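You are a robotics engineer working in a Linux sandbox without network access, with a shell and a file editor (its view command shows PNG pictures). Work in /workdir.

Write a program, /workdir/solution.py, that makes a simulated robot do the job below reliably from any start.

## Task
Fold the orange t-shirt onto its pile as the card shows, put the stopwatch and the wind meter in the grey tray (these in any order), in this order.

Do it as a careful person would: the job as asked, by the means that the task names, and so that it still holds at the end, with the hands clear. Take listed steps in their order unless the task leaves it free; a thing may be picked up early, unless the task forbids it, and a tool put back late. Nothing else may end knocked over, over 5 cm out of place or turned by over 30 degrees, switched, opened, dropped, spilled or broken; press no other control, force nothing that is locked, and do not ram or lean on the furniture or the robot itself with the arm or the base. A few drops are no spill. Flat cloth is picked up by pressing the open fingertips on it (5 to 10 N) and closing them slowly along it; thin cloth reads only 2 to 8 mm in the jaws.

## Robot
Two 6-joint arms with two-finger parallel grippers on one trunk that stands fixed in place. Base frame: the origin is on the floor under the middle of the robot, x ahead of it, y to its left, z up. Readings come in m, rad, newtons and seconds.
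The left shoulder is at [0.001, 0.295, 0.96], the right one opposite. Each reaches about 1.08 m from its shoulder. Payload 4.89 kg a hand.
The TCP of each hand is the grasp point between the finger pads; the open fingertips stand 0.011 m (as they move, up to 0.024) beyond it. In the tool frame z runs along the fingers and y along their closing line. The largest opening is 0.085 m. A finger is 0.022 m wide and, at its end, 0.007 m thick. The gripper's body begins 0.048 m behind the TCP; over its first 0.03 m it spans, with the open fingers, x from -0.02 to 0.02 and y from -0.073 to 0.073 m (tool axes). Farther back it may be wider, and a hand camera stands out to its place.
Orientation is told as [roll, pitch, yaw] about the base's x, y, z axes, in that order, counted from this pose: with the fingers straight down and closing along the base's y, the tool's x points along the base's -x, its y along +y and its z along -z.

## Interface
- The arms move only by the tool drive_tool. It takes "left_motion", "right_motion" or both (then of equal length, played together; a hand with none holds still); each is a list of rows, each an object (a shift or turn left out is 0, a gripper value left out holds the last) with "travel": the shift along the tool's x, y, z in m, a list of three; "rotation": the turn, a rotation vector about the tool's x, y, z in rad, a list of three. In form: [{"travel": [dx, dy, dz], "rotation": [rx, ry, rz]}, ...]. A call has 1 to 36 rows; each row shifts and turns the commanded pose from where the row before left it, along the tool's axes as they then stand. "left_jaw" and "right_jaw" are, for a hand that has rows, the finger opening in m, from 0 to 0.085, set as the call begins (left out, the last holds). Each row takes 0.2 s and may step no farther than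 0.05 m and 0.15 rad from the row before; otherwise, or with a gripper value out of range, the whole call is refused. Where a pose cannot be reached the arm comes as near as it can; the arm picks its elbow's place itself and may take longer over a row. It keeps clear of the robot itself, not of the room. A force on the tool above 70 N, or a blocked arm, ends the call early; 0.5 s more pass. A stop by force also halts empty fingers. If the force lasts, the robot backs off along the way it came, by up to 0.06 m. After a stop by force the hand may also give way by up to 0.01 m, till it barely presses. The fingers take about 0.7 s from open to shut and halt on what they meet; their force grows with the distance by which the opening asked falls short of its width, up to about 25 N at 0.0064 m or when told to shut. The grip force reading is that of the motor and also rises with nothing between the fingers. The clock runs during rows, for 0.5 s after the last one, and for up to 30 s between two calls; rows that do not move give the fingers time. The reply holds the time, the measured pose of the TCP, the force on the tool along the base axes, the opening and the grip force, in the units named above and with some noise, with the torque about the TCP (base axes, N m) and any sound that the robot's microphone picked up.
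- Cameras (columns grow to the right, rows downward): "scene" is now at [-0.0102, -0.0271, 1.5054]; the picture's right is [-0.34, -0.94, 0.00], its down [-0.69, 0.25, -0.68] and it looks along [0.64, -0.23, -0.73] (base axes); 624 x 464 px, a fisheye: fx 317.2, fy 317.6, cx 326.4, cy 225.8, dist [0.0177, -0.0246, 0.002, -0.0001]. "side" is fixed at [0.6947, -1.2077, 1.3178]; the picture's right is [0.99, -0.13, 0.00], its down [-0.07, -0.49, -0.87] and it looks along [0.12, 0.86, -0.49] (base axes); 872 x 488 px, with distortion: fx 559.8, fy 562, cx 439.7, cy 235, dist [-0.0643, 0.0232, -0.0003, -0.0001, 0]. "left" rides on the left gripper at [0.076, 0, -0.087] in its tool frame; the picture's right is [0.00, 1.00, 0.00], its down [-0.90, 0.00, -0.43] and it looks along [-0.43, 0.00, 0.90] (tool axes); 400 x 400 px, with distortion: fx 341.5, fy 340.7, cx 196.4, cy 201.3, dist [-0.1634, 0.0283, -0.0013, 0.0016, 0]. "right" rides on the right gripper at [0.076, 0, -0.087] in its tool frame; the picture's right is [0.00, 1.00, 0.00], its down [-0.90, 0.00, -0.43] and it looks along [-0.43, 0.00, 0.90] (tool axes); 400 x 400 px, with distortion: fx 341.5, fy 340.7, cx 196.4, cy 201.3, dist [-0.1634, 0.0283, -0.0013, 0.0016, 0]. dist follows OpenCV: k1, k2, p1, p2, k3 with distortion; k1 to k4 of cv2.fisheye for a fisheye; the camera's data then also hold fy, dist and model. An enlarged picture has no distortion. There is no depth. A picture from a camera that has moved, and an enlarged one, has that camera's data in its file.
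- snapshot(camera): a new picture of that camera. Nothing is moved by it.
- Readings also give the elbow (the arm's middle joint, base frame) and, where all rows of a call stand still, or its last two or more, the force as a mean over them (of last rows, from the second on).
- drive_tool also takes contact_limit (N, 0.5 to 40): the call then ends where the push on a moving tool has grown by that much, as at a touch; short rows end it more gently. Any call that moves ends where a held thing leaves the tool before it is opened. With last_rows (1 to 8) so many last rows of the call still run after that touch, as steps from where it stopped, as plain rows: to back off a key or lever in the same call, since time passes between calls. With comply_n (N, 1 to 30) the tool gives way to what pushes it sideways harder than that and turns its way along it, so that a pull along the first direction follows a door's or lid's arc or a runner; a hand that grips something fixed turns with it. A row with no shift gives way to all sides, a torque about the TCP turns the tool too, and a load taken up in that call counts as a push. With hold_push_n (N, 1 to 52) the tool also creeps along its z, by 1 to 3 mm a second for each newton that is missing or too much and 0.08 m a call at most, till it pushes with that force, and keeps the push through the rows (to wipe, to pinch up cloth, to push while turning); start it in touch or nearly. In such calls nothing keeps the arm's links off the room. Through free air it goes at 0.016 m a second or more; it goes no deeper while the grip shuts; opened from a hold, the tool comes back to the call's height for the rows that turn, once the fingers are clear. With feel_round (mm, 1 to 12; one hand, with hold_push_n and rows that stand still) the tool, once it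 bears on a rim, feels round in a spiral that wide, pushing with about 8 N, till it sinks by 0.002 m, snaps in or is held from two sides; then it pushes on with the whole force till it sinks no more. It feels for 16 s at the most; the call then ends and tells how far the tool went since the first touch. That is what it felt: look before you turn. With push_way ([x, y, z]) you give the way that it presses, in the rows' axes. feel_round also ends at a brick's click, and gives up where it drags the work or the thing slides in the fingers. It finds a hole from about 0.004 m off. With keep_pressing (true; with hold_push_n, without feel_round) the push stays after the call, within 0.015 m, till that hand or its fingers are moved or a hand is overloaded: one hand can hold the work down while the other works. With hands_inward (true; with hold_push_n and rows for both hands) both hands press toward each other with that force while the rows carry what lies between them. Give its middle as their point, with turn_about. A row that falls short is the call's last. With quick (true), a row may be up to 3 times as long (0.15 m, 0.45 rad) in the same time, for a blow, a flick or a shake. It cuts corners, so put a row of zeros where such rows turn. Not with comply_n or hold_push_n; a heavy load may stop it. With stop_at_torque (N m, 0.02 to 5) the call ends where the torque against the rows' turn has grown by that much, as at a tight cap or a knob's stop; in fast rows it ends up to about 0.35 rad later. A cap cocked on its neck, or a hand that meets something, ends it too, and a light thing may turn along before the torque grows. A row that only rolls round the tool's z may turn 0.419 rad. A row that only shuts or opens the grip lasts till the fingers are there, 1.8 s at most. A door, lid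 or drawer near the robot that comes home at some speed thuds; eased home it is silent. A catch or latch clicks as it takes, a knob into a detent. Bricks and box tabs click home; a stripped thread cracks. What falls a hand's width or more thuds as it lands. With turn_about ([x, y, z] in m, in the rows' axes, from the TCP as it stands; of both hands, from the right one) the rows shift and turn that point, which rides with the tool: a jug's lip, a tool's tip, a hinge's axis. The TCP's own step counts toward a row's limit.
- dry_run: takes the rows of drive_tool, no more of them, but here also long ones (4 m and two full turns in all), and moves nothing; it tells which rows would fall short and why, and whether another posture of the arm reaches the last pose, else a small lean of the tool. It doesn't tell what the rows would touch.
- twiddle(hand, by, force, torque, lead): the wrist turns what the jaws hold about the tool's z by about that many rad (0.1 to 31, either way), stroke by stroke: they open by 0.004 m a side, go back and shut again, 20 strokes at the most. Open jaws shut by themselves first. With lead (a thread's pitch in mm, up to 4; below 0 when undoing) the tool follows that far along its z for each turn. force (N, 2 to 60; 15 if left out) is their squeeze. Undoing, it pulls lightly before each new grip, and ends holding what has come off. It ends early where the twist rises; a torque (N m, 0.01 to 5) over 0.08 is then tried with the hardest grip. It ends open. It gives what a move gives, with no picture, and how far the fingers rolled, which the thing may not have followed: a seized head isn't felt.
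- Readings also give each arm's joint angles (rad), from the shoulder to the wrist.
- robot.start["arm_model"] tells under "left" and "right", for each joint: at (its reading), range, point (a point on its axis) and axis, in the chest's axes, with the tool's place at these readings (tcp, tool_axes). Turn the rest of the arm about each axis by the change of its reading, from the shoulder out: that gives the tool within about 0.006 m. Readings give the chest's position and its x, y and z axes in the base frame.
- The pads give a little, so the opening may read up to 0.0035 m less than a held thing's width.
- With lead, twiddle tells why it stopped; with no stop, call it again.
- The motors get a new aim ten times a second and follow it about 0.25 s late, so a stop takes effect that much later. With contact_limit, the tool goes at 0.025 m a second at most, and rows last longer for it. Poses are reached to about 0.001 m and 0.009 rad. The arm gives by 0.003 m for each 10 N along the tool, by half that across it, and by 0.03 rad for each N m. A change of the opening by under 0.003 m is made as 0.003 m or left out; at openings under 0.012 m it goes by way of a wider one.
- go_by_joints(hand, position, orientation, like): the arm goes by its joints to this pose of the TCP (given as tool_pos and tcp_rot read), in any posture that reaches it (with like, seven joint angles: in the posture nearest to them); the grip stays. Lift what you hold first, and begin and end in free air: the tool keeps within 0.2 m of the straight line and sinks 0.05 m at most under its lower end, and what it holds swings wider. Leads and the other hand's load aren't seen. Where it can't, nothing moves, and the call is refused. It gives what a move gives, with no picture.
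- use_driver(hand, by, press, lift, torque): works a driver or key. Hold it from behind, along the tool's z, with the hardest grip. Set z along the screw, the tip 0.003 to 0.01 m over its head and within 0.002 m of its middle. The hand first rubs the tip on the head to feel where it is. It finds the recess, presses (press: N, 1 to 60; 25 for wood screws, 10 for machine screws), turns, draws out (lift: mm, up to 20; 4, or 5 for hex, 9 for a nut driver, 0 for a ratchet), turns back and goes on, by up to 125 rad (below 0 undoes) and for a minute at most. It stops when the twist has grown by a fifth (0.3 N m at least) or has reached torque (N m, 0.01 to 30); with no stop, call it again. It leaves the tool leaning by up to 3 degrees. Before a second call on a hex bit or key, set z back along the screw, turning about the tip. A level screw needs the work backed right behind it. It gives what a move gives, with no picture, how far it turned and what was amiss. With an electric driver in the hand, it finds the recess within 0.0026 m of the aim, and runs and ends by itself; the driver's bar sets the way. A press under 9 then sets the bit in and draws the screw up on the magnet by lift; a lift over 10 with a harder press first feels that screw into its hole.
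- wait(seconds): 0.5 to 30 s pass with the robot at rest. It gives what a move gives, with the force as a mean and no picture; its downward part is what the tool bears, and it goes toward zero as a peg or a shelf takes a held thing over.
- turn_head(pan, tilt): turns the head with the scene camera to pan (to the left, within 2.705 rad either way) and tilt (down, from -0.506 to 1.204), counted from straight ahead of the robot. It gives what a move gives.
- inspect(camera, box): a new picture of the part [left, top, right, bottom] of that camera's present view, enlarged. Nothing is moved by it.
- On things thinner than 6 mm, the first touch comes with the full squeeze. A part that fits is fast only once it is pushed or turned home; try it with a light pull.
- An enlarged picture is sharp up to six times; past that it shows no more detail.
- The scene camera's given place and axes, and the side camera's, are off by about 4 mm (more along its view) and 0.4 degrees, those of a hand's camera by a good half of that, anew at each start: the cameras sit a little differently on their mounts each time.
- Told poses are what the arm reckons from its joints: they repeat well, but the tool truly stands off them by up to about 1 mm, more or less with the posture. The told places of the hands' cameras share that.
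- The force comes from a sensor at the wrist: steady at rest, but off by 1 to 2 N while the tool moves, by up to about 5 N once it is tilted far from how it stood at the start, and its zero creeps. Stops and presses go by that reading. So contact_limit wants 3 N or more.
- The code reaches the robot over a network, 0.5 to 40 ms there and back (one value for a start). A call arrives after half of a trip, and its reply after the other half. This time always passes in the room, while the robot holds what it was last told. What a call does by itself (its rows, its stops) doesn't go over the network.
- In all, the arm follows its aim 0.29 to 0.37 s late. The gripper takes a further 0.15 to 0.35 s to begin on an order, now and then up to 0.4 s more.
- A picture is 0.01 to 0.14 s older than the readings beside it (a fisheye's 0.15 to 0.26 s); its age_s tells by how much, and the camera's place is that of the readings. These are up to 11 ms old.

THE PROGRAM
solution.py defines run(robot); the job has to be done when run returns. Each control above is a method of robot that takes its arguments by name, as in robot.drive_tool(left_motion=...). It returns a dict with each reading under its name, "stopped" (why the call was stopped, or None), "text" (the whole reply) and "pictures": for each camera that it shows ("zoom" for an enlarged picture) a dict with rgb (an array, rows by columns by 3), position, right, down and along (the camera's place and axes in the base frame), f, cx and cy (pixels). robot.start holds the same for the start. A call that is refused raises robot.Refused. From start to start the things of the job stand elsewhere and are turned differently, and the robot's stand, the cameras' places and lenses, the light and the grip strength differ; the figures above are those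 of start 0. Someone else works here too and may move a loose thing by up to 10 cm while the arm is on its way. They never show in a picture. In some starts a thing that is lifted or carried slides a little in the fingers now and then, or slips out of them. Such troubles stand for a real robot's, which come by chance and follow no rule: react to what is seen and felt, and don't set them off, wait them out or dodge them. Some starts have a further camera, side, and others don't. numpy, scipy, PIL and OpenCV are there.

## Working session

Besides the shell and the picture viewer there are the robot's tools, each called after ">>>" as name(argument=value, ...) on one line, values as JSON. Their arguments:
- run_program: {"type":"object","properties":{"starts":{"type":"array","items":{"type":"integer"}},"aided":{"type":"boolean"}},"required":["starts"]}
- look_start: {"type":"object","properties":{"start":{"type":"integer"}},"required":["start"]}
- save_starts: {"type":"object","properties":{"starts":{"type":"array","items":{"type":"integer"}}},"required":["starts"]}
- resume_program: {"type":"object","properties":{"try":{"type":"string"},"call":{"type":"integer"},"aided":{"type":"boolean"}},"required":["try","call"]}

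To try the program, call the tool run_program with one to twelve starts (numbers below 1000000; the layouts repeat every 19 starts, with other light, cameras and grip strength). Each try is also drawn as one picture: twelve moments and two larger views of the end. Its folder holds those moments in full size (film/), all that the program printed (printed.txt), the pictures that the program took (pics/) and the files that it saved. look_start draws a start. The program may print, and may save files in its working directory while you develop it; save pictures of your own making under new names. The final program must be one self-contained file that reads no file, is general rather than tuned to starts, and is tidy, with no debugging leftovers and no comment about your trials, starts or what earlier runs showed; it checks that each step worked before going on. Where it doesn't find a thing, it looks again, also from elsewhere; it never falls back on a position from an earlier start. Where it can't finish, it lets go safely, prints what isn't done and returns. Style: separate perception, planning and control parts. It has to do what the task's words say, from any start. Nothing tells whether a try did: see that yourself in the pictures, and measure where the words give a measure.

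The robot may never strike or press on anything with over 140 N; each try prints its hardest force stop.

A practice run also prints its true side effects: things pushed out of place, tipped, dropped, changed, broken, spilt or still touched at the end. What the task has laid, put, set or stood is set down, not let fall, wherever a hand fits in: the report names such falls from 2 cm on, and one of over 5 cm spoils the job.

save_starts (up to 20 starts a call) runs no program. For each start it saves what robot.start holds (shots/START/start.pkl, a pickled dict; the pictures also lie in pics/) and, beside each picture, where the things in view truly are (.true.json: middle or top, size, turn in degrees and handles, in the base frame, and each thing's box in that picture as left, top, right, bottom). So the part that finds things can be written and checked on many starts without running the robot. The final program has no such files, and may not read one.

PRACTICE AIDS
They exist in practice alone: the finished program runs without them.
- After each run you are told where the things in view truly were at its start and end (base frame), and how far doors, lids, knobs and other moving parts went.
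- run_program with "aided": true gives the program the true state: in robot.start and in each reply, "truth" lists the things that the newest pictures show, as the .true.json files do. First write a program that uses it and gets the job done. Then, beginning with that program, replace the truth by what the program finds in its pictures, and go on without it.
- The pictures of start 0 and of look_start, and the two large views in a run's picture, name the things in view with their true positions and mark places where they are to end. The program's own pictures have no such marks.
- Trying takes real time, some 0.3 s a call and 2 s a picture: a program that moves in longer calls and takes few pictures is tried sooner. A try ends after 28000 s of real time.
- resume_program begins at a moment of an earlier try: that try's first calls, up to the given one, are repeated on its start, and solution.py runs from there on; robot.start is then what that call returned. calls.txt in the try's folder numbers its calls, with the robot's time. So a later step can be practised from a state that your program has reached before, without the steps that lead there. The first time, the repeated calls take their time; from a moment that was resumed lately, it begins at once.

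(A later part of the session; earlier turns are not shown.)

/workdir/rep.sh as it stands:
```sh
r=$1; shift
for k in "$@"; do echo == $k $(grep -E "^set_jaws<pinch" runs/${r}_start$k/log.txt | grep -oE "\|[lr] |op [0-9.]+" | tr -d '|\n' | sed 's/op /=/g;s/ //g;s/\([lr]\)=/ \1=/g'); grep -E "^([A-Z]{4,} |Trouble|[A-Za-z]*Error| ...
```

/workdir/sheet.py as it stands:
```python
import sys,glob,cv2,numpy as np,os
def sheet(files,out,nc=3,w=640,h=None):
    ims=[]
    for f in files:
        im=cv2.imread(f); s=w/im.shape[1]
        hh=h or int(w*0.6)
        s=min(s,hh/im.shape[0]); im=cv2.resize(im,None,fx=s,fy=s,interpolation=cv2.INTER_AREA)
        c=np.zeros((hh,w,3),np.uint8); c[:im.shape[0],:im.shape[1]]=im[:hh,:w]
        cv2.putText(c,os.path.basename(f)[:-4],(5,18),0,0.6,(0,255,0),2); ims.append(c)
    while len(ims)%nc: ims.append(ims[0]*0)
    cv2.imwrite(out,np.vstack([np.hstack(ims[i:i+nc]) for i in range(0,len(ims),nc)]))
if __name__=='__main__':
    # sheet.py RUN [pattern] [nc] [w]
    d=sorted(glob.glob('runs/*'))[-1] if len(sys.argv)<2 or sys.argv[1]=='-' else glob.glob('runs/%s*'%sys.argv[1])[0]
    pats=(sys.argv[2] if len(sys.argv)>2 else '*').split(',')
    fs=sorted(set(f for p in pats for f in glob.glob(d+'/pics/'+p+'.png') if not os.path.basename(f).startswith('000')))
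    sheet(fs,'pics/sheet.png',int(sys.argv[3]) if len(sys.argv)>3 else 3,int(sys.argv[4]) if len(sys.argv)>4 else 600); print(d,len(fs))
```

>>> run_program(starts=[0,1,2,3,9,5,4,17,6,11,13,8], aided=true)

```text
start 0: the program ran to its end; ended at 128 s after 48 calls; force stops 0; side effects: none; picture: runs/016_start0/film.png
truly, at the start (base frame, m): orange t-shirt middle [0.869, -0.23, 0.742], its own corners (two of the hem, then the upper outer ends) [[0.609, -0.047, 0.742], [0.609, -0.412, 0.743], [0.996, -0.504, 0.743], [0.996, 0.045, 0.743]], the middle of its top edge [1.093, -0.23, 0.742], 100% lying open; stopwatch middle [0.806, -0.457, 0.749], turned -58.0 degrees; grey tray top [0.738, 0.119, 0.744], turned -106.0 degrees; wind meter middle [0.794, -0.681, 0.749], turned 108.0 degrees; open day tray middle [0.738, 0.119, 0.752], turned -106.0 degrees; folded orange t-shirt middle [0.97, 0.178, 0.771], turned -89.0 degrees
truly, at the end (base frame, m): orange t-shirt middle [0.963, 0.186, 0.795], its own corners (two of the hem, then the upper outer ends) [[1.048, 0.231, 0.783], [1.061, 0.146, 0.783], [1.024, 0.232, 0.808], [1.013, 0.196, 0.786]], the middle of its top edge [1.088, 0.196, 0.78], 28% lying open; stopwatch middle [0.806, -0.457, 0.749], turned -58.0 degrees; grey tray top [0.695, 0.45, 0.744], turned -106.0 degrees; wind meter middle [0.794, -0.681, 0.749], turned 108.0 degrees; folded orange t-shirt middle [0.967, 0.187, 0.771], turned -88.0 degrees; folded orange t-shirt middle [0.96, 0.189, 0.75], turned -90.0 degrees; blue tool box lid middle [1.273, 0.205, 1.01], turned to -0.0 degrees (shut 0.0, open 100.0); bearing block middle [0.925, 0.385, 0.746], turned -90.0 degrees; swash plate middle [0.995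, 0.355, 0.749], turned -90.0 degrees; shaft collar middle [0.99, 0.435, 0.747], turned -90.0 degrees; rotor head middle [1.08, 0.42, 0.755], turned -90.0 degrees; spare receiver pack middle [0.19, -0.67, 0.74], turned 5.0 degrees
truly, parts that move: blue tool box lid turns from 0 (shut) to 100 (open) degrees: -0 at the start, -0 to -0 on the way, -0 at the end

start 1: the program ran to its end; ended at 125 s after 48 calls; force stops 0; side effects: none; picture: runs/016_start1/film.png
truly, at the start (base frame, m): orange t-shirt middle [0.869, -0.23, 0.742], its own corners (two of the hem, then the upper outer ends) [[0.609, -0.047, 0.742], [0.609, -0.412, 0.743], [0.996, -0.504, 0.743], [0.996, 0.045, 0.743]], the middle of its top edge [1.093, -0.23, 0.742], 100% lying open; stopwatch middle [0.835, -0.533, 0.749], turned -12.0 degrees; grey tray top [0.694, 0.09, 0.744], turned -89.0 degrees; wind meter middle [0.733, -0.642, 0.749], turned -81.0 degrees; open day tray middle [0.694, 0.09, 0.752], turned -89.0 degrees
truly, at the end (base frame, m): orange t-shirt middle [0.968, 0.184, 0.796], its own corners (two of the hem, then the upper outer ends) [[1.038, 0.243, 0.784], [1.057, 0.161, 0.79], [1.036, 0.227, 0.8], [1.023, 0.197, 0.792]], the middle of its top edge [1.098, 0.199, 0.773], 30% lying open; stopwatch middle [0.835, -0.533, 0.749], turned -12.0 degrees; grey tray top [0.694, 0.449, 0.744], turned -89.0 degrees; wind meter middle [0.733, -0.642, 0.749], turned -81.0 degrees; folded orange t-shirt middle [0.969, 0.189, 0.771], turned -81.0 degrees; folded orange t-shirt middle [0.96, 0.203, 0.75], turned -82.0 degrees; blue tool box lid middle [1.273, 0.205, 1.01], turned to -0.0 degrees (shut 0.0, open 100.0); bearing block middle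 [0.925, 0.385, 0.746], turned -90.0 degrees; swash plate middle [0.995, 0.355, 0.749], turned -90.0 degrees; shaft collar middle [0.99, 0.435, 0.747], turned -90.0 degrees; rotor head middle [1.08, 0.42, 0.755], turned -90.0 degrees; spare receiver pack middle [0.19, -0.67, 0.74], turned 5.0 degrees
truly, parts that move: blue tool box lid turns from 0 (shut) to 100 (open) degrees: -0 at the start, -0 to -0 on the way, -0 at the end

start 2: the program ran to its end; ended at 126 s after 49 calls; force stops 0; side effects: none; picture: runs/016_start2/film.png
truly, at the start (base frame, m): orange t-shirt middle [0.869, -0.23, 0.742], its own corners (two of the hem, then the upper outer ends) [[0.609, -0.047, 0.742], [0.609, -0.412, 0.743], [0.996, -0.504, 0.743], [0.996, 0.045, 0.743]], the middle of its top edge [1.093, -0.23, 0.742], 100% lying open; stopwatch middle [0.724, -0.572, 0.749], turned -121.0 degrees; grey tray top [0.717, 0.093, 0.744], turned -94.0 degrees; wind meter middle [0.878, -0.605, 0.749], turned 12.0 degrees; open day tray middle [0.717, 0.093, 0.752], turned -94.0 degrees; folded orange t-shirt middle [0.97, 0.178, 0.771], turned -89.0 degrees; folded orange t-shirt middle [0.978, 0.182, 0.75], turned -91.0 degrees
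truly, at the end (base frame, m): orange t-shirt middle [0.968, 0.174, 0.796], its own corners (two of the hem, then the upper outer ends) [[1.051, 0.231, 0.785], [1.077, 0.107, 0.783], [1.043, 0.213, 0.795], [1.007, 0.178, 0.786]], the middle of its top edge [1.095, 0.194, 0.774], 29% lying open; stopwatch middle [0.724, -0.572, 0.749], turned -121.0 degrees; grey tray top [0.696, 0.449, 0.744], turned -94.0 degrees; wind meter middle [0.878, -0.605, 0.749], turned 12.0 degrees; folded orange t-shirt middle [0.968, 0.187, 0.771], turned -83.0 degrees; folded orange t-shirt middle [0.962, 0.2, 0.75], turned -83.0 degrees; blue tool box lid middle [1.273, 0.205, 1.01], turned to -0.0 degrees (shut 0.0, open 100.0); bearing block middle [0.925, 0.385, 0.746], turned -90.0 degrees; swash plate middle [0.995, 0.355, 0.749], turned -90.0 degrees; shaft collar middle [0.99, 0.435, 0.747], turned -90.0 degrees; rotor head middle [1.08, 0.42, 0.755], turned -90.0 degrees; spare receiver pack middle [0.19, -0.67, 0.74], turned 5.0 degrees
truly, parts that move: blue tool box lid turns from 0 (shut) to 100 (open) degrees: -0 at the start, -0 to -0 on the way, -0 at the end

start 3: the program ran to its end; ended at 136 s after 49 calls; force stops 0; side effects: none; picture: runs/016_start3/film.png
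truly, at the start (base frame, m): orange t-shirt middle [0.869, -0.23, 0.742], its own corners (two of the hem, then the upper outer ends) [[0.609, -0.047, 0.742], [0.609, -0.412, 0.743], [0.996, -0.504, 0.743], [0.996, 0.045, 0.743]], the middle of its top edge [1.093, -0.23, 0.742], 100% lying open; stopwatch middle [0.833, -0.492, 0.749], turned -64.0 degrees; grey tray top [0.709, 0.115, 0.744], turned -72.0 degrees; wind meter middle [0.894, -0.649, 0.749], turned 110.0 degrees; open day tray middle [0.709, 0.115, 0.752], turned -72.0 degrees
truly, at the end (base frame, m): orange t-shirt middle [0.962, 0.19, 0.797], its own corners (two of the hem, then the upper outer ends) [[1.057, 0.257, 0.787], [1.037, 0.178, 0.784], [1.001, 0.254, 0.808], [1.004, 0.19, 0.794]], the middle of its top edge [1.087, 0.215, 0.78], 26% lying open; stopwatch middle [0.833, -0.492, 0.749], turned -64.0 degrees; grey tray top [0.695, 0.45, 0.744], turned -72.0 degrees; wind meter middle [0.894, -0.649, 0.749], turned 110.0 degrees; folded orange t-shirt middle [0.968, 0.187, 0.771], turned -81.0 degrees; folded orange t-shirt middle [0.966, 0.199, 0.75], turned -84.0 degrees; blue tool box lid middle [1.273, 0.205, 1.01], turned to -0.0 degrees (shut 0.0, open 100.0); bearing block middle [0.925, 0.385, 0.746], turned -90.0 degrees; swash plate middle [0.995, 0.355, 0.749], turned -90.0 degrees; shaft collar middle [0.99, 0.435, 0.747], turned -90.0 degrees; rotor head middle [1.08, 0.42, 0.755], turned -90.0 degrees; spare receiver pack middle [0.19, -0.67, 0.74], turned 5.0 degrees
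truly, parts that move: blue tool box lid turns from 0 (shut) to 100 (open) degrees: -0 at the start, -0 to -0 on the way, -0 at the end

start 9: the program ran to its end; ended at 127 s after 49 calls; force stops 0; side effects: none; picture: runs/016_start9/film.png
truly, at the start (base frame, m): orange t-shirt middle [0.869, -0.23, 0.742], its own corners (two of the hem, then the upper outer ends) [[0.609, -0.048, 0.742], [0.609, -0.412, 0.743], [0.996, -0.504, 0.743], [0.996, 0.044, 0.743]], the middle of its top edge [1.093, -0.23, 0.742], 100% lying open; stopwatch middle [0.87, -0.603, 0.749], turned -178.0 degrees; grey tray top [0.737, 0.119, 0.744], turned -91.0 degrees; wind meter middle [0.698, -0.548, 0.749], turned -177.0 degrees; open day tray middle [0.737, 0.119, 0.752], turned -91.0 degrees; folded orange t-shirt middle [0.97, 0.177, 0.771], turned -89.0 degrees; folded orange t-shirt middle [0.978, 0.182, 0.75], turned -91.0 degrees
truly, at the end (base frame, m): orange t-shirt middle [0.959, 0.186, 0.795], its own corners (two of the hem, then the upper outer ends) [[1.036, 0.231, 0.785], [1.028, 0.174, 0.792], [1.013, 0.25, 0.808], [1.014, 0.207, 0.795]], the middle of its top edge [1.09, 0.199, 0.772], 28% lying open; stopwatch middle [0.87, -0.603, 0.749], turned -178.0 degrees; grey tray top [0.693, 0.449, 0.744], turned -91.0 degrees; wind meter middle [0.698, -0.548, 0.749], turned -177.0 degrees; folded orange t-shirt middle [0.964, 0.184, 0.771], turned -85.0 degrees; folded orange t-shirt middle [0.969, 0.191, 0.75], turned -88.0 degrees; bearing block middle [0.925, 0.385, 0.746], turned -90.0 degrees; blue tool box lid middle [1.273, 0.205, 1.01], turned to -0.0 degrees (shut 0.0, open 100.0); swash plate middle [0.995, 0.355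, 0.749], turned -90.0 degrees; shaft collar middle [0.99, 0.435, 0.747], turned -90.0 degrees; rotor head middle [1.08, 0.42, 0.755], turned -90.0 degrees; spare receiver pack middle [0.19, -0.67, 0.74], turned 5.0 degrees
truly, parts that move: blue tool box lid turns from 0 (shut) to 100 (open) degrees: -0 at the start, -0 to -0 on the way, -0 at the end

start 5: the program ran to its end; ended at 111 s after 45 calls; force stops 0; side effects: none; picture: runs/016_start5/film.png
truly, at the start (base frame, m): orange t-shirt middle [0.869, -0.23, 0.742], its own corners (two of the hem, then the upper outer ends) [[0.609, -0.047, 0.742], [0.609, -0.412, 0.743], [0.996, -0.504, 0.743], [0.996, 0.045, 0.743]], the middle of its top edge [1.093, -0.23, 0.742], 100% lying open; stopwatch middle [0.789, -0.478, 0.749], turned 99.0 degrees; grey tray top [0.712, 0.105, 0.744], turned -83.0 degrees; wind meter middle [0.916, -0.598, 0.749], turned 175.0 degrees; open day tray middle [0.712, 0.105, 0.752], turned -83.0 degrees
truly, at the end (base frame, m): orange t-shirt middle [0.958, 0.179, 0.797], its own corners (two of the hem, then the upper outer ends) [[1.05, 0.229, 0.788], [1.027, 0.158, 0.795], [1.016, 0.17, 0.792], [1.024, 0.135, 0.805]], the middle of its top edge [1.092, 0.192, 0.779], 29% lying open; stopwatch middle [0.789, -0.478, 0.749], turned 99.0 degrees; grey tray top [0.695, 0.449, 0.744], turned -83.0 degrees; wind meter middle [0.916, -0.598, 0.749], turned 175.0 degrees; folded orange t-shirt middle [0.967, 0.185, 0.771], turned -87.0 degrees; folded orange t-shirt middle [0.967, 0.191, 0.75], turned -89.0 degrees; blue tool box lid middle [1.273, 0.205, 1.01], turned to -0.0 degrees (shut 0.0, open 100.0); bearing block middle [0.925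, 0.385, 0.746], turned -90.0 degrees; swash plate middle [0.995, 0.355, 0.749], turned -90.0 degrees; shaft collar middle [0.99, 0.435, 0.747], turned -90.0 degrees; rotor head middle [1.08, 0.42, 0.755], turned -90.0 degrees; spare receiver pack middle [0.19, -0.67, 0.74], turned 5.0 degrees
truly, parts that move: blue tool box lid turns from 0 (shut) to 100 (open) degrees: -0 at the start, -0 to -0 on the way, -0 at the end

start 4: the program ran to its end; ended at 125 s after 48 calls; force stops 0; side effects: none; picture: runs/016_start4/film.png
truly, at the start (base frame, m): orange t-shirt middle [0.869, -0.28, 0.742], its own corners (two of the hem, then the upper outer ends) [[0.609, -0.097, 0.742], [0.61, -0.462, 0.743], [0.996, -0.554, 0.743], [0.996, -0.005, 0.743]], the middle of its top edge [1.093, -0.28, 0.742], 100% lying open; stopwatch middle [0.759, -0.508, 0.749], turned -118.0 degrees; grey tray top [0.698, 0.044, 0.744], turned -93.0 degrees; wind meter middle [0.833, -0.644, 0.749], turned 173.0 degrees; open day tray middle [0.698, 0.044, 0.752], turned -93.0 degrees
truly, at the end (base frame, m): orange t-shirt middle [0.966, 0.139, 0.798], its own corners (two of the hem, then the upper outer ends) [[1.041, 0.189, 0.783], [1.036, 0.12, 0.796], [1.016, 0.141, 0.791], [1.03, 0.096, 0.812]], the middle of its top edge [1.089, 0.127, 0.782], 27% lying open; stopwatch middle [0.759, -0.508, 0.749], turned -118.0 degrees; grey tray top [0.695, 0.398, 0.744], turned -93.0 degrees; wind meter middle [0.833, -0.644, 0.749], turned 173.0 degrees; folded orange t-shirt middle [0.97, 0.134, 0.771], turned -90.0 degrees; folded orange t-shirt middle [0.959, 0.134, 0.75], turned -93.0 degrees; blue tool box lid middle [1.273, 0.155, 1.01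], turned to -0.0 degrees (shut 0.0, open 100.0); bearing block middle [0.925, 0.335, 0.746], turned -90.0 degrees; swash plate middle [0.995, 0.305, 0.749], turned -90.0 degrees; shaft collar middle [0.99, 0.385, 0.747], turned -90.0 degrees; rotor head middle [1.08, 0.37, 0.755], turned -90.0 degrees
truly, parts that move: blue tool box lid turns from 0 (shut) to 100 (open) degrees: -0 at the start, -0 to -0 on the way, -0 at the end

start 17: the program ran to its end; ended at 122 s after 49 calls; force stops 0; side effects: none; picture: runs/016_start17/film.png
truly, at the start (base frame, m): orange t-shirt middle [0.869, -0.33, 0.742], its own corners (two of the hem, then the upper outer ends) [[0.609, -0.147, 0.742], [0.61, -0.512, 0.743], [0.996, -0.604, 0.743], [0.996, -0.055, 0.743]], the middle of its top edge [1.093, -0.33, 0.742], 100% lying open; stopwatch middle [0.831, -0.614, 0.749], turned -75.0 degrees; grey tray top [0.708, 0.016, 0.744], turned -85.0 degrees; wind meter middle [0.847, -0.721, 0.749], turned 128.0 degrees; open day tray middle [0.708, 0.016, 0.752], turned -85.0 degrees
truly, at the end (base frame, m): orange t-shirt middle [0.997, 0.096, 0.79], its own corners (two of the hem, then the upper outer ends) [[0.996, -0.034, 0.752], [0.996, -0.061, 0.742], [1.115, 0.077, 0.75], [0.961, 0.202, 0.741]], the middle of its top edge [0.911, 0.147, 0.794], 31% lying open; stopwatch middle [0.831, -0.614, 0.749], turned -75.0 degrees; grey tray top [0.696, 0.35, 0.744], turned -85.0 degrees; wind meter middle [0.847, -0.721, 0.749], turned 128.0 degrees; folded orange t-shirt middle [0.969, 0.088, 0.771], turned -82.0 degrees; folded orange t-shirt middle [0.968, 0.1, 0.75], turned -84.0 degrees; bearing block middle [0.925, 0.285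, 0.746], turned -90.0 degrees; swash plate middle [0.995, 0.255, 0.749], turned -90.0 degrees; blue tool box lid middle [1.273, 0.105, 1.01], turned to -0.0 degrees (shut 0.0, open 100.0); shaft collar middle [0.99, 0.335, 0.747], turned -90.0 degrees; rotor head middle [1.08, 0.32, 0.755], turned -90.0 degrees
truly, parts that move: blue tool box lid turns from 0 (shut) to 100 (open) degrees: -0 at the start, -0 to -0 on the way, -0 at the end

start 6: the program ran to its end; ended at 126 s after 49 calls; force stops 0; side effects: none; picture: runs/016_start6/film.png
truly, at the start (base frame, m): orange t-shirt middle [0.869, -0.33, 0.742], its own corners (two of the hem, then the upper outer ends) [[0.609, -0.147, 0.742], [0.61, -0.512, 0.743], [0.996, -0.604, 0.743], [0.996, -0.055, 0.743]], the middle of its top edge [1.093, -0.33, 0.742], 100% lying open; stopwatch middle [0.822, -0.599, 0.749], turned -54.0 degrees; grey tray top [0.715, -0.002, 0.744], turned -88.0 degrees; wind meter middle [0.693, -0.597, 0.749], turned 92.0 degrees; open day tray middle [0.715, -0.002, 0.752], turned -88.0 degrees; folded orange t-shirt middle [0.97, 0.078, 0.771], turned -89.0 degrees; folded orange t-shirt middle [0.978, 0.082, 0.75], turned -91.0 degrees
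truly, at the end (base frame, m): orange t-shirt middle [0.976, 0.08, 0.791], its own corners (two of the hem, then the upper outer ends) [[1.071, 0.176, 0.784], [1.042, -0.006, 0.742], [1.088, 0.008, 0.778], [1.059, 0.13, 0.786]], the middle of its top edge [1.1, 0.109, 0.773], 34% lying open; stopwatch middle [0.822, -0.599, 0.749], turned -54.0 degrees; grey tray top [0.695, 0.35, 0.744], turned -88.0 degrees; wind meter middle [0.693, -0.597, 0.749], turned 92.0 degrees; folded orange t-shirt middle [0.97, 0.089, 0.771], turned -83.0 degrees; folded orange t-shirt middle [0.968, 0.101, 0.75], turned -84.0 degrees; bearing block middle [0.925, 0.285, 0.746], turned -90.0 degrees; swash plate middle [0.995, 0.255, 0.749], turned -90.0 degrees; blue tool box lid middle [1.273, 0.105, 1.01], turned to -0.0 degrees (shut 0.0, open 100.0); shaft collar middle [0.99, 0.335, 0.747], turned -90.0 degrees; rotor head middle [1.08, 0.32, 0.755], turned -90.0 degrees
truly, parts that move: blue tool box lid turns from 0 (shut) to 100 (open) degrees: -0 at the start, -0 to -0 on the way, -0 at the end

start 11: the program ran to its end; ended at 205 s after 74 calls; force stops 1, the hardest at 70 N; side effects: club pile was pushed out of place; blue toolbox was pushed out of place; picture: runs/016_start11/film.png
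truly, at the start (base frame, m): orange t-shirt middle [0.706, 0.523, 0.742], its own corners (two of the hem, then the upper outer ends) [[0.394, 0.468, 0.742], [0.652, 0.21, 0.743], [0.99, 0.418, 0.743], [0.602, 0.806, 0.743]], the middle of its top edge [0.865, 0.681, 0.742], 100% lying open; stopwatch middle [0.982, 0.229, 0.749], turned 21.0 degrees; grey tray top [0.347, 0.62, 0.744], turned -45.0 degrees; wind meter middle [0.889, 0.19, 0.749], turned -137.0 degrees; open day tray middle [0.347, 0.62, 0.752], turned -45.0 degrees; spare servo pack middle [0.445, -0.361, 0.74], turned 39.0 degrees; spare receiver pack middle [0.537, -0.269, 0.74], turned 50.0 degrees; folded orange t-shirt middle [0.49, 0.882, 0.771], turned -44.0 degrees; folded orange t-shirt middle [0.493, 0.891, 0.75], turned -46.0 degrees
truly, at the end (base frame, m): orange t-shirt middle [0.385, 0.659, 0.794], its own corners (two of the hem, then the upper outer ends) [[0.343, 0.745, 0.786], [0.437, 0.774, 0.786], [0.379, 0.717, 0.791], [0.412, 0.72, 0.794]], the middle of its top edge [0.355, 0.78, 0.783], 30% lying open; stopwatch middle [0.009, 1.052, 0.749], turned -11.0 degrees; grey tray top [0.103, 0.879, 0.744], turned -45.0 degrees; wind meter middle [-0.058, 0.99, 0.749], turned -136.0 degrees; folded orange t-shirt middle [0.376, 0.668, 0.771], turned 9.0 degrees; folded orange t-shirt middle [0.375, 0.66, 0.75], turned 9.0 degrees
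truly, parts that move: blue tool box lid turns from 0 (shut) to 100 (open) degrees: -0 at the start, -0 to -0 on the way, -0 at the end

start 13: the program ran to its end; ended at 177 s after 68 calls; force stops 1, the hardest at 70 N; side effects: club pile was pushed out of place; picture: runs/016_start13/film.png
truly, at the start (base frame, m): orange t-shirt middle [0.742, 0.487, 0.742], its own corners (two of the hem, then the upper outer ends) [[0.429, 0.433, 0.742], [0.687, 0.175, 0.743], [1.026, 0.383, 0.743], [0.637, 0.771, 0.743]], the middle of its top edge [0.9, 0.646, 0.742], 100% lying open; stopwatch middle [0.875, 0.29, 0.749], turned -65.0 degrees; grey tray top [0.398, 0.585, 0.744], turned -43.0 degrees; wind meter middle [0.992, 0.259, 0.749], turned 40.0 degrees; open day tray middle [0.398, 0.585, 0.752], turned -43.0 degrees; spare receiver pack middle [0.573, -0.304, 0.74], turned 50.0 degrees
truly, at the end (base frame, m): orange t-shirt middle [0.418, 0.674, 0.795], its own corners (two of the hem, then the upper outer ends) [[0.37, 0.763, 0.79], [0.471, 0.775, 0.786], [0.438, 0.721, 0.786], [0.426, 0.746, 0.802]], the middle of its top edge [0.407, 0.8, 0.783], 30% lying open; stopwatch middle [-0.022, 0.956, 0.749], turned -103.0 degrees; grey tray top [0.139, 0.846, 0.744], turned -43.0 degrees; wind meter middle [0.992, 0.259, 0.749], turned 40.0 degrees; folded orange t-shirt middle [0.415, 0.689, 0.771], turned 5.0 degrees; folded orange t-shirt middle [0.41, 0.674, 0.75], turned 4.0 degrees; spare servo pack middle [0.481, -0.396, 0.74], turned 39.0 degrees
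truly, parts that move: blue tool box lid turns from 0 (shut) to 100 (open) degrees: -0 at the start, -0 to -0 on the way, -0 at the end

start 8: the program ran to its end; ended at 193 s after 69 calls; force stops 2, the hardest at 70 N; side effects: club pile was pushed out of place; club tee is still touched; picture: runs/016_start8/film.png
truly, at the start (base frame, m): orange t-shirt middle [0.706, 0.523, 0.742], its own corners (two of the hem, then the upper outer ends) [[0.394, 0.468, 0.742], [0.652, 0.21, 0.743], [0.99, 0.418, 0.743], [0.602, 0.806, 0.743]], the middle of its top edge [0.865, 0.681, 0.742], 100% lying open; stopwatch middle [0.801, 0.263, 0.749], turned -46.0 degrees; grey tray top [0.351, 0.669, 0.744], turned -49.0 degrees; wind meter middle [0.847, 0.154, 0.749], turned 101.0 degrees; spare servo pack middle [0.445, -0.361, 0.74], turned 39.0 degrees; open day tray middle [0.351, 0.669, 0.752], turned -49.0 degrees; spare receiver pack middle [0.537, -0.269, 0.74], turned 50.0 degrees; folded orange t-shirt middle [0.49, 0.882, 0.771], turned -44.0 degrees
truly, at the end (base frame, m): orange t-shirt middle [0.341, 0.726, 0.796], its own corners (two of the hem, then the upper outer ends) [[0.315, 0.798, 0.8], [0.36, 0.827, 0.786], [0.286, 0.761, 0.791], [0.389, 0.79, 0.812]], the middle of its top edge [0.327, 0.848, 0.783], 28% lying open; stopwatch middle [0.136, 1.06, 0.749], turned -74.0 degrees; grey tray top [0.104, 0.881, 0.744], turned -49.0 degrees; wind meter middle [-0.055, 0.989, 0.749], turned 45.0 degrees; folded orange t-shirt middle [0.332, 0.729, 0.75], turned 7.0 degrees; folded orange t-shirt middle [0.336, 0.74, 0.771], turned 8.0 degrees; open day tray middle [0.104, 0.881, 0.752], turned -49.0 degrees;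 bearing block middle [0.311, 0.997, 0.746], turned -45.0 degrees; swash plate middle [0.382, 1.025, 0.749], turned -45.0 degrees
truly, parts that move: blue tool box lid turns from 0 (shut) to 100 (open) degrees: -0 at the start, -0 to -0 on the way, -0 at the end
```

```bash
cd /workdir; sh rep.sh 016 0 1 2 3 9 5 4 17 6 11 13 8 | grep -v -E "^(TILT|PRESS|STRIP|PILE  near|HOME)" | awk '/^TRUE/{if(++n%2==0)next}1' | cut -c1-190; python3 - <<'E'
from sheet import *
ks=[0,1,2,3,9,5,4,17,6,11,13,8]
sheet([f'runs/016_start{k}/m_2.png' for k in ks],'pics/sheet.png',4,400,400)
E
```

```text
== 0 l=0.0051 r=0.0032 l=0.0077 r=0.0072
0 (-1, 0.05, 6, 0.025, 0, 0)
HELD  [0.0077, 0.0072]
HELD  [0.0077, 0.0072]
PILE  laid [([0.786, 0.409], 1), ([0.798, 0.413], -2)]
TRUE  top 0.036 [[71, 43, 3], [80, -44, 2], [46, 44, 27], [34, 8, 6], [106, 6, 2]]
LAID  L 0.242 W 0.200 [-0.008 -0.003] turn -1.0 [0.191, 0.195, 0.201, 0.213, 0.209]
PILE  home [([0.967, 0.417], 2), ([0.96, 0.419], 0)]
== 1 l=0.0027 r=0.0027 l=0.0065 r=0.0071
1 (-1, 0.065, 6, 0.025, 0, 0)
HELD  [0.0065, 0.0068]
HELD  [0.006, 0.0068]
PILE  laid [([0.784, 0.408], 1), ([0.793, 0.412], -2)]
TRUE  top 0.037 [[64, 48, 3], [71, -36, 9], [61, 32, 19], [43, 4, 12], [118, -5, 2]]
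LAID  L 0.254 W 0.208 [-0.003 -0.002] turn 1.5 [0.197, 0.201, 0.209, 0.22, 0.216]
PILE  home [([0.969, 0.419], 9), ([0.96, 0.433], 8)]
== 2 l=0.0031 r=0.0029 l=0.0509 r=0.0509 l=0.0067 r=0.0065
2 (-1, 0.05, 10, 0.025, 0, 0)
HELD  [0.0067, 0.006]
HELD  [0.0065, 0.0053]
PILE  laid [([0.784, 0.407], 1), ([0.793, 0.412], -2)]
TRUE  top 0.041 [[77, 39, 5], [87, -87, 2], [65, 23, 15], [27, -9, 5], [116, -2, 2]]
LAID  L 0.249 W 0.213 [-0.003 -0.012] turn 1.5 [0.196, 0.204, 0.213, 0.221, 0.22]
PILE  home [([0.968, 0.417], 7), ([0.962, 0.43], 7)]
== 3 l=0.0040 r=0.0036 l=0.0664 r=0.0664 l=0.0076 r=0.0080
3 (-1, 0.065, 10, 0.04, 0, 0)
HELD  [0.0068, 0.0072]
HELD  [0.0068, 0.0072]
PILE  laid [([0.786, 0.407], 1), ([0.8, 0.411], -1)]
TRUE  top 0.040 [[86, 61, 5], [56, -15, 4], [29, 65, 28], [24, 1, 13], [107, 15, 2]]
LAID  L 0.246 W 0.197 [-0.009 -0.   ] turn 0.5 [0.186, 0.194, 0.2, 0.201, 0.198]
PILE  home [([0.968, 0.417], 9), ([0.966, 0.429], 6)]
== 9 l=0.0043 r=0.0027 l=0.0800 r=0.0811 l=0.0082 r=0.0086
9 (-1, 0.08, 10, 0.055, 0, 0)
HELD  [0.0082, 0.0086]
HELD  [0.0082, 0.0082]
PILE  laid [([0.783, 0.406], 2), ([0.815, 0.412], -1)]
TRUE  top 0.036 [[64, 44, 4], [51, -12, 11], [42, 65, 28], [40, 23, 15], [118, 8, 2]]
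LAID  L 0.256 W 0.197 [-0.002  0.002] turn -3.3 [0.185, 0.192, 0.2, 0.197, 0.193]
PILE  home [([0.964, 0.414], 5), ([0.969, 0.421], 2)]
== 5 l=0.0040 r=0.0047 l=0.0512 r=0.0512 l=0.0075 r=0.0067
5 (1, 0.05, 10, 0.04, 0, 0)
HELD  [0.0075, 0.0065]
HELD  [0.0073, 0.0065]
PILE  laid [([0.787, 0.408], 1), ([0.796, 0.412], -1)]
TRUE  top 0.036 [[73, 42, 7], [45, -27, 14], [35, -15, 12], [41, -50, 24], [109, 4, 2]]
LAID  L 0.254 W 0.202 [-0.01  0.  ] turn 1.0 [0.197, 0.196, 0.205, 0.21, 0.212]
PILE  home [([0.967, 0.415], 3), ([0.967, 0.421], 1)]
== 4 l=0.0040 r=0.0032 l=0.0076 r=0.0079
4 (1, 0.065, 6, 0.055, 0, 0)
HELD  [0.0072, 0.0076]
HELD  [0.0072, 0.0076]
PILE  laid [([0.784, 0.408], 1), ([0.793, 0.412], -2)]
TRUE  top 0.044 [[60, 55, 3], [55, -14, 15], [35, 7, 11], [48, -39, 31], [106, -7, 2]]
LAID  L 0.241 W 0.204 [-0.005  0.005] turn 1.0 [0.194, 0.201, 0.209, 0.213, 0.206]
PILE  home [([0.969, 0.414], 0), ([0.958, 0.414], -3)]
== 17 l=0.0028 r=0.0000 l=0.0664 r=0.0660 l=0.0056 r=0.0092
17 (1, 0.065, 10, 0.025, 0.25, 0)
HELD  [0.0056, 0.0]
HELD  [0.0052, 0.0]
PILE  laid [([0.786, 0.408], 1), ([0.795, 0.412], -1)]
TRUE  top 0.066 [[0, -124, -25], [4, -154, -39], [143, -23, -26], [5, 116, -40], [-63, 69, 16]]
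LAID  L 0.248 W 0.240 [0.014 0.007] turn 13.5 [0.223, 0.257, 0.284, 0.264, 0.196]
PILE  home [([0.968, 0.418], 8), ([0.967, 0.43], 6)]
set_jaws<pinch t=89.1 r=590 |l [0.775, -0.113, 0.767]  op 0.0056 g 30 |r [0.812, -0.272, 0.764]  op 0.0092 g 7 [('stopped', 'stopped in row 1 (right hand): the held thing left the tool; the 
== 6 l=0.0032 r=0.0037 l=0.0363 r=0.0276 l=0.0048 r=0.0039
6 (1, 0.036, 10, 0.015, 0, 0)
HELD  [0.0039, 0.0028]
HELD  [0.0039, 0.0028]
PILE  laid [([0.784, 0.407], 1), ([0.793, 0.411], -2)]
TRUE  top 0.041 [[99, 82, 6], [53, -111, -39], [96, -87, 2], [82, 38, 5], [122, 13, 2]]
LAID  L 0.252 W 0.248 [ 0.    -0.002] turn -1.0 [0.207, 0.232, 0.255, 0.264, 0.247]
PILE  home [([0.969, 0.419], 7), ([0.967, 0.431], 6)]
== 11 l=0.0032 r=0.0032 l=0.0077 r=0.0073
11 (1, 0.08, 6, 0.04, 0, 0.15)
HELD  [0.0073, 0.0066]
HELD  [0.0073, 0.0066]
PILE  laid [([0.695, 0.257], 88), ([0.694, 0.266], 86)]
TRUE  top 0.036 [[76, 25, 5], [90, -71, 5], [42, -6, 11], [41, -40, 13], [109, 8, 2]]
LAID  L 0.245 W 0.213 [-0.008 -0.005] turn 4.0 [0.197, 0.206, 0.216, 0.222, 0.221]
PILE  backed [([0.687, 0.153], 85), ([0.69, 0.173], 82)]
WANT  [0.834 0.29 ] 1
PILE  turned [([0.735, 0.305], 55), ([0.728, 0.3], 55)]
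PILE  side [([0.738, 0.337], 54), ([0.731, 0.332], 54)]
PILE  home [([0.738, 0.337], 54)]
push<straight t=156.9 r=990 |l [0.382, 0.605, 0.768]  op 0.0868 g 0 [('stopped', 'stopped in row 13 (left hand): the force on the tool passed its limit at 70 N (the readings are from after t
push<straight t=190.9 r=1160 |l [0.48, 0.562, 0.751]  op 0.0875 g 0 [('stopped', 'stopped in row 5 (left hand): the held thing left the tool; the commanded pose is now the measured one')]
== 13 l=0.0040 r=0.0036 l=0.0508 r=0.0496 l=0.0068 r=0.0068
13 (1, 0.05, 10, 0.025, 0.25, 0.2)
HELD  [0.0064, 0.0068]
HELD  [0.0064, 0.0068]
PILE  laid [([0.699, 0.254], 88), ([0.697, 0.264], 85)]
TRUE  top 0.039 [[71, 39, 10], [74, -62, 5], [22, -23, 5], [49, -15, 21], [105, -1, 2]]
LAID  L 0.248 W 0.212 [-0.009  0.001] turn 1.5 [0.199, 0.206, 0.213, 0.223, 0.229]
PILE  backed [([0.695, 0.156], 86), ([0.696, 0.175], 82)]
WANT  [0.891 0.342] 1
PILE  turned [([0.767, 0.337], 49), ([0.756, 0.331], 48)]
PILE  side [([0.78, 0.373], 50), ([0.766, 0.366], 49)]
PILE  home [([0.78, 0.373], 50), ([0.766, 0.366], 49)]
push<straight t=132.9 r=1066 |l [0.418, 0.575, 0.767]  op 0.0868 g 1 [('stopped', 'stopped in row 12 (left hand): the force on the tool passed its limit at 70 N (the readings are from after 
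push<straight t=154.0 r=1193 |l [0.51, 0.577, 0.752]  op 0.0876 g 0 [('stopped', 'stopped in row 3 (left hand): the held thing left the tool; the commanded pose is now the measured one')]
== 8 l=0.0035 r=0.0035 r=0.0665 r=0.0080 l=0.0661 l=0.0080
8 (1, 0.065, 10, 0.04, 0.25, 0.25)
SLIP  an arm was stopped on its way: stopped in row 33 (left hand): the held thing left the tool; the commanded pose is now the measured one
HELD  [0.0077, 0.0073]
HELD  [0.0077, 0.0066]
PILE  laid [([0.7, 0.256], 86), ([0.703, 0.286], 82)]
TRUE  top 0.038 [[54, 9, 18], [73, -36, 6], [20, 46, 10], [35, -65, 31], [105, -16, 2]]
LAID  L 0.263 W 0.197 [ 0.001 -0.003] turn -2.5 [0.197, 0.195, 0.197, 0.205, 0.205]
PILE  backed [([0.69, 0.187], 82), ([0.698, 0.218], 79)]
WANT  [0.934 0.403] 1
PILE  turned [([0.746, 0.349], 57), ([0.739, 0.346], 57)]
PILE  side [([0.76, 0.415], 53), ([0.749, 0.41], 52)]
travel<shift_thing t=37.7 r=53 |l [0.039, 1.06, 0.871]  op 0.0241 g 2 [('stopped', 'stopped in row 33 (left hand): the held thing left the tool; the commanded pose is now the measured one')]
push<straight t=164.7 r=1234 |l [0.355, 0.645, 0.767]  op 0.0868 g 0 [('stopped', 'stopped in row 9 (left hand): the force on the tool passed its limit at 70 N (the readings are from after t
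travel<push t=193.2 r=1390 |l [0.234, 0.631, 0.769]  op 0.0851 g 0 [('stopped', 'stopped in row 24 (left hand): the force on the tool passed its limit at 70 N (the readings are from after th
```

View /workdir/pics/sheet.png

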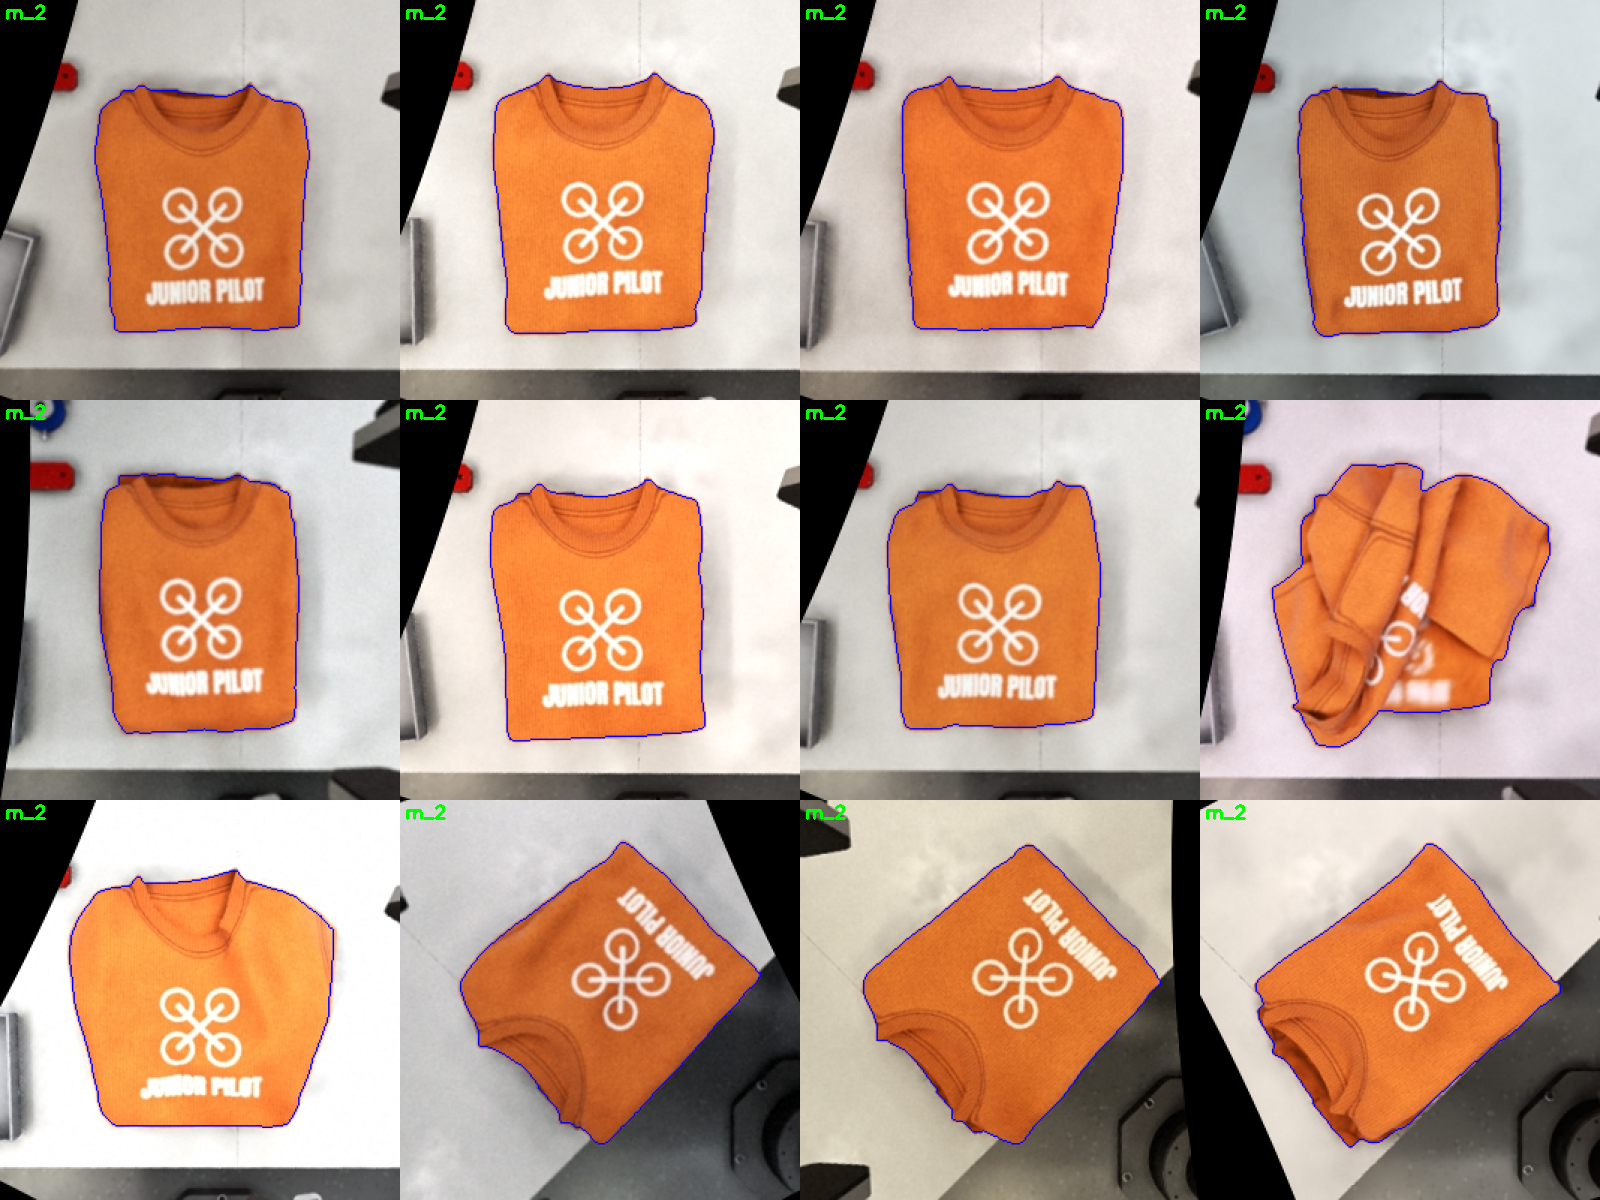

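```bash
cd /workdir; grep -E "push<|travel<push" runs/016_start0/log.txt runs/016_start11/log.txt | sed 's/.*log.txt://' | cut -c1-120; grep -B3 -A1 "set_jaws<pinch" runs/016_start17/log.txt | cut -c1-170; awk '{for(i=1;i<=NF;i++) if($i ~ /^F\[/){gsub(/[F\[,\]]/,"",$i);gsub(/[F\[,\]]/,"",$(i+1)); if($i*$i+$(i+1)*$(i+1)>25) print}}' runs/016_start11/log.txt | cut -c1-150
```

```text
travel<push t=116.6 r=994 |l [0.632, 0.177, 0.757] F[0.3, 1.3, -1.1] op 0.0851 g 0 |r [0.429, -0.621, 1.11] F[-0.3, -0.4
push<straight t=122.8 r=1084 |l [0.78, 0.179, 0.848] F[0.4, 1.2, -1.2] op 0.0851 g 0 
travel<push t=153.9 r=926 |l [0.291, 0.7, 0.758] F[0.7, 1.9, 0.3] op 0.0851 g 0 
push<straight t=156.9 r=990 |l [0.382, 0.605, 0.768] F[-1.0, 3.5, 4.6] op 0.0868 g 0 [('stopped', 'stopped in row 13 (le
travel<push t=165.0 r=1022 |l [0.534, 0.344, 0.757] F[-0.6, 1.2, -0.2] op 0.0851 g 0 |r [0.43, -0.62, 1.11] F[0.4, 0.2, 
push<main t=169.5 r=1076 |l [0.363, 0.495, 0.758] F[1.2, -4.2, 8.2] op 0.0858 g 0 
push<main t=177.4 r=1134 |l [0.348, 0.5, 0.763] F[3.5, 4.7, 18.9] op 0.0858 g 0 
push<main t=178.4 r=1136 |l [0.348, 0.5, 0.763] F[3.7, 4.7, 18.8] op 0.0858 g 1 
push<main t=180.5 r=1138 |l [0.344, 0.492, 0.759] F[11.6, 15.5, 30.5] op 0.0864 g 2 
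travel<push t=188.5 r=1151 |l [0.518, 0.518, 0.764] F[0.1, 0.3, 0.2] op 0.0851 g 0 
travel<push t=189.4 r=1152 |l [0.511, 0.528, 0.754] F[19.4, -16.6, 44.7] op 0.0875 g 5 
push<straight t=190.9 r=1160 |l [0.48, 0.562, 0.751] F[-4.5, 3.8, 9.0] op 0.0875 g 0 [('stopped', 'stopped in row 5 (lef
travel<push t=195.5 r=1173 |l [0.428, 0.624, 1.099] F[-1.9, 1.1, 0.1] op 0.0851 g 0 
push<straight t=196.4 r=1175 |l [0.427, 0.624, 1.097] F[-2.4, 1.1, 0.0] op 0.0851 g 0 
push<straight t=202.0 r=1179 |l [0.437, 0.669, 1.206] F[0.2, 1.1, -0.6] op 0.0851 g 0 
PLAN cost 0.51 slack -0.000 {'left': -1, 'right': 1} left cpu 3.9
travel<pinch t=22.9 r=33 |l [0.632, -0.232, 0.78] F[0.4, 0.4, -0.3] op 0.0360 g 0 
pinch<pinch_both t=23.8 r=38 |l [0.635, -0.232, 0.767] F[-0.3, -0.1, 0.8] op 0.0360 g 0 
set_jaws<pinch t=25.4 r=57 |l [0.635, -0.232, 0.767] F[0.6, -0.1, 5.5] op 0.0028 g 42 
pinch_both<main t=26.3 r=68 |l [0.634, -0.232, 0.771] F[0.3, 0.2, 0.1] op 0.0028 g 42 
travel<pinch t=34.7 r=204 |r [1.045, -0.233, 0.782] F[0.3, 0.5, 0.3] op 0.0360 g 0 
pinch<pinch_both t=35.5 r=218 |r [1.045, -0.234, 0.769] F[1.0, 0.5, 1.0] op 0.0360 g 0 
set_jaws<pinch t=37.8 r=248 |r [1.049, -0.233, 0.766] F[-2.1, 0.9, 5.8] op 0.0000 g 34 
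main<run t=41.7 r=294 |l [0.629, -0.158, 1.153] F[0.6, 0.3, -1.0] op 0.0028 g 42 |r [1.037, -0.167, 1.144] F[0.0, -0.2, 0.0] op 0.0000 g 34 
--
TILT  [[[-2.0, -8.0, -19.0, -60.0], [5.0, 21.0, 23.0, 5.0]], [[-0.0, -3.0, -12.0, -59.0], [-2.0, -17.0, -17.0, -2.0]]]
travel<pinch t=83.5 r=481 |l [0.774, -0.112, 0.779] F[0.4, -0.4, 0.3] op 0.0652 g 0 |r [0.813, -0.272, 0.779] F[-0.2, 0.3, 1.6] op 0.0652 g 0 
pinch<pinch_both t=84.3 r=494 |l [0.774, -0.112, 0.763] F[0.1, -0.3, 0.7] op 0.0652 g 0 |r [0.812, -0.272, 0.764] F[-0.4, 0.0, 1.2] op 0.0652 g 0 
set_jaws<pinch t=87.0 r=545 |l [0.775, -0.112, 0.759] F[-0.4, -0.3, 6.7] op 0.0664 g 2 |r [0.812, -0.272, 0.757] F[-1.0, -1.9, 11.4] op 0.0660 g 3 
set_jaws<pinch t=89.1 r=590 |l [0.775, -0.113, 0.767] F[0.0, -0.2, 3.3] op 0.0056 g 30 |r [0.812, -0.272, 0.764] F[-9.6, -0.4, 27.2] op 0.0092 g 7 [('stopped', 'stopped i
main<run t=90.4 r=615 |r [0.811, -0.275, 0.811] F[-1.0, 0.4, 0.0] op 0.0000 g 33 |l [0.773, -0.11, 0.813] F[0.2, -0.1, -1.5] op 0.0056 g 30 
slide<main t=108.7 r=391 |l [0.407, 0.572, 0.789] -2.1 5.4 9.9] op 0.0801 g 4
push<main t=177.4 r=1134 |l [0.348, 0.5, 0.763] 3.5 4.7 18.9] op 0.0858 g 0
push<main t=178.4 r=1136 |l [0.348, 0.5, 0.763] 3.7 4.7 18.8] op 0.0858 g 1
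push<main t=180.5 r=1138 |l [0.344, 0.492, 0.759] 11.6 15.5 30.5] op 0.0864 g 2
travel<push t=189.4 r=1152 |l [0.511, 0.528, 0.754] 19.4 -16.6 44.7] op 0.0875 g 5
push<straight t=190.9 r=1160 |l [0.48, 0.562, 0.751] -4.5 3.8 9.0] op 0.0875 g 0 [('stopped', 'stopped in row 5 (left hand): the held thing left the t
```

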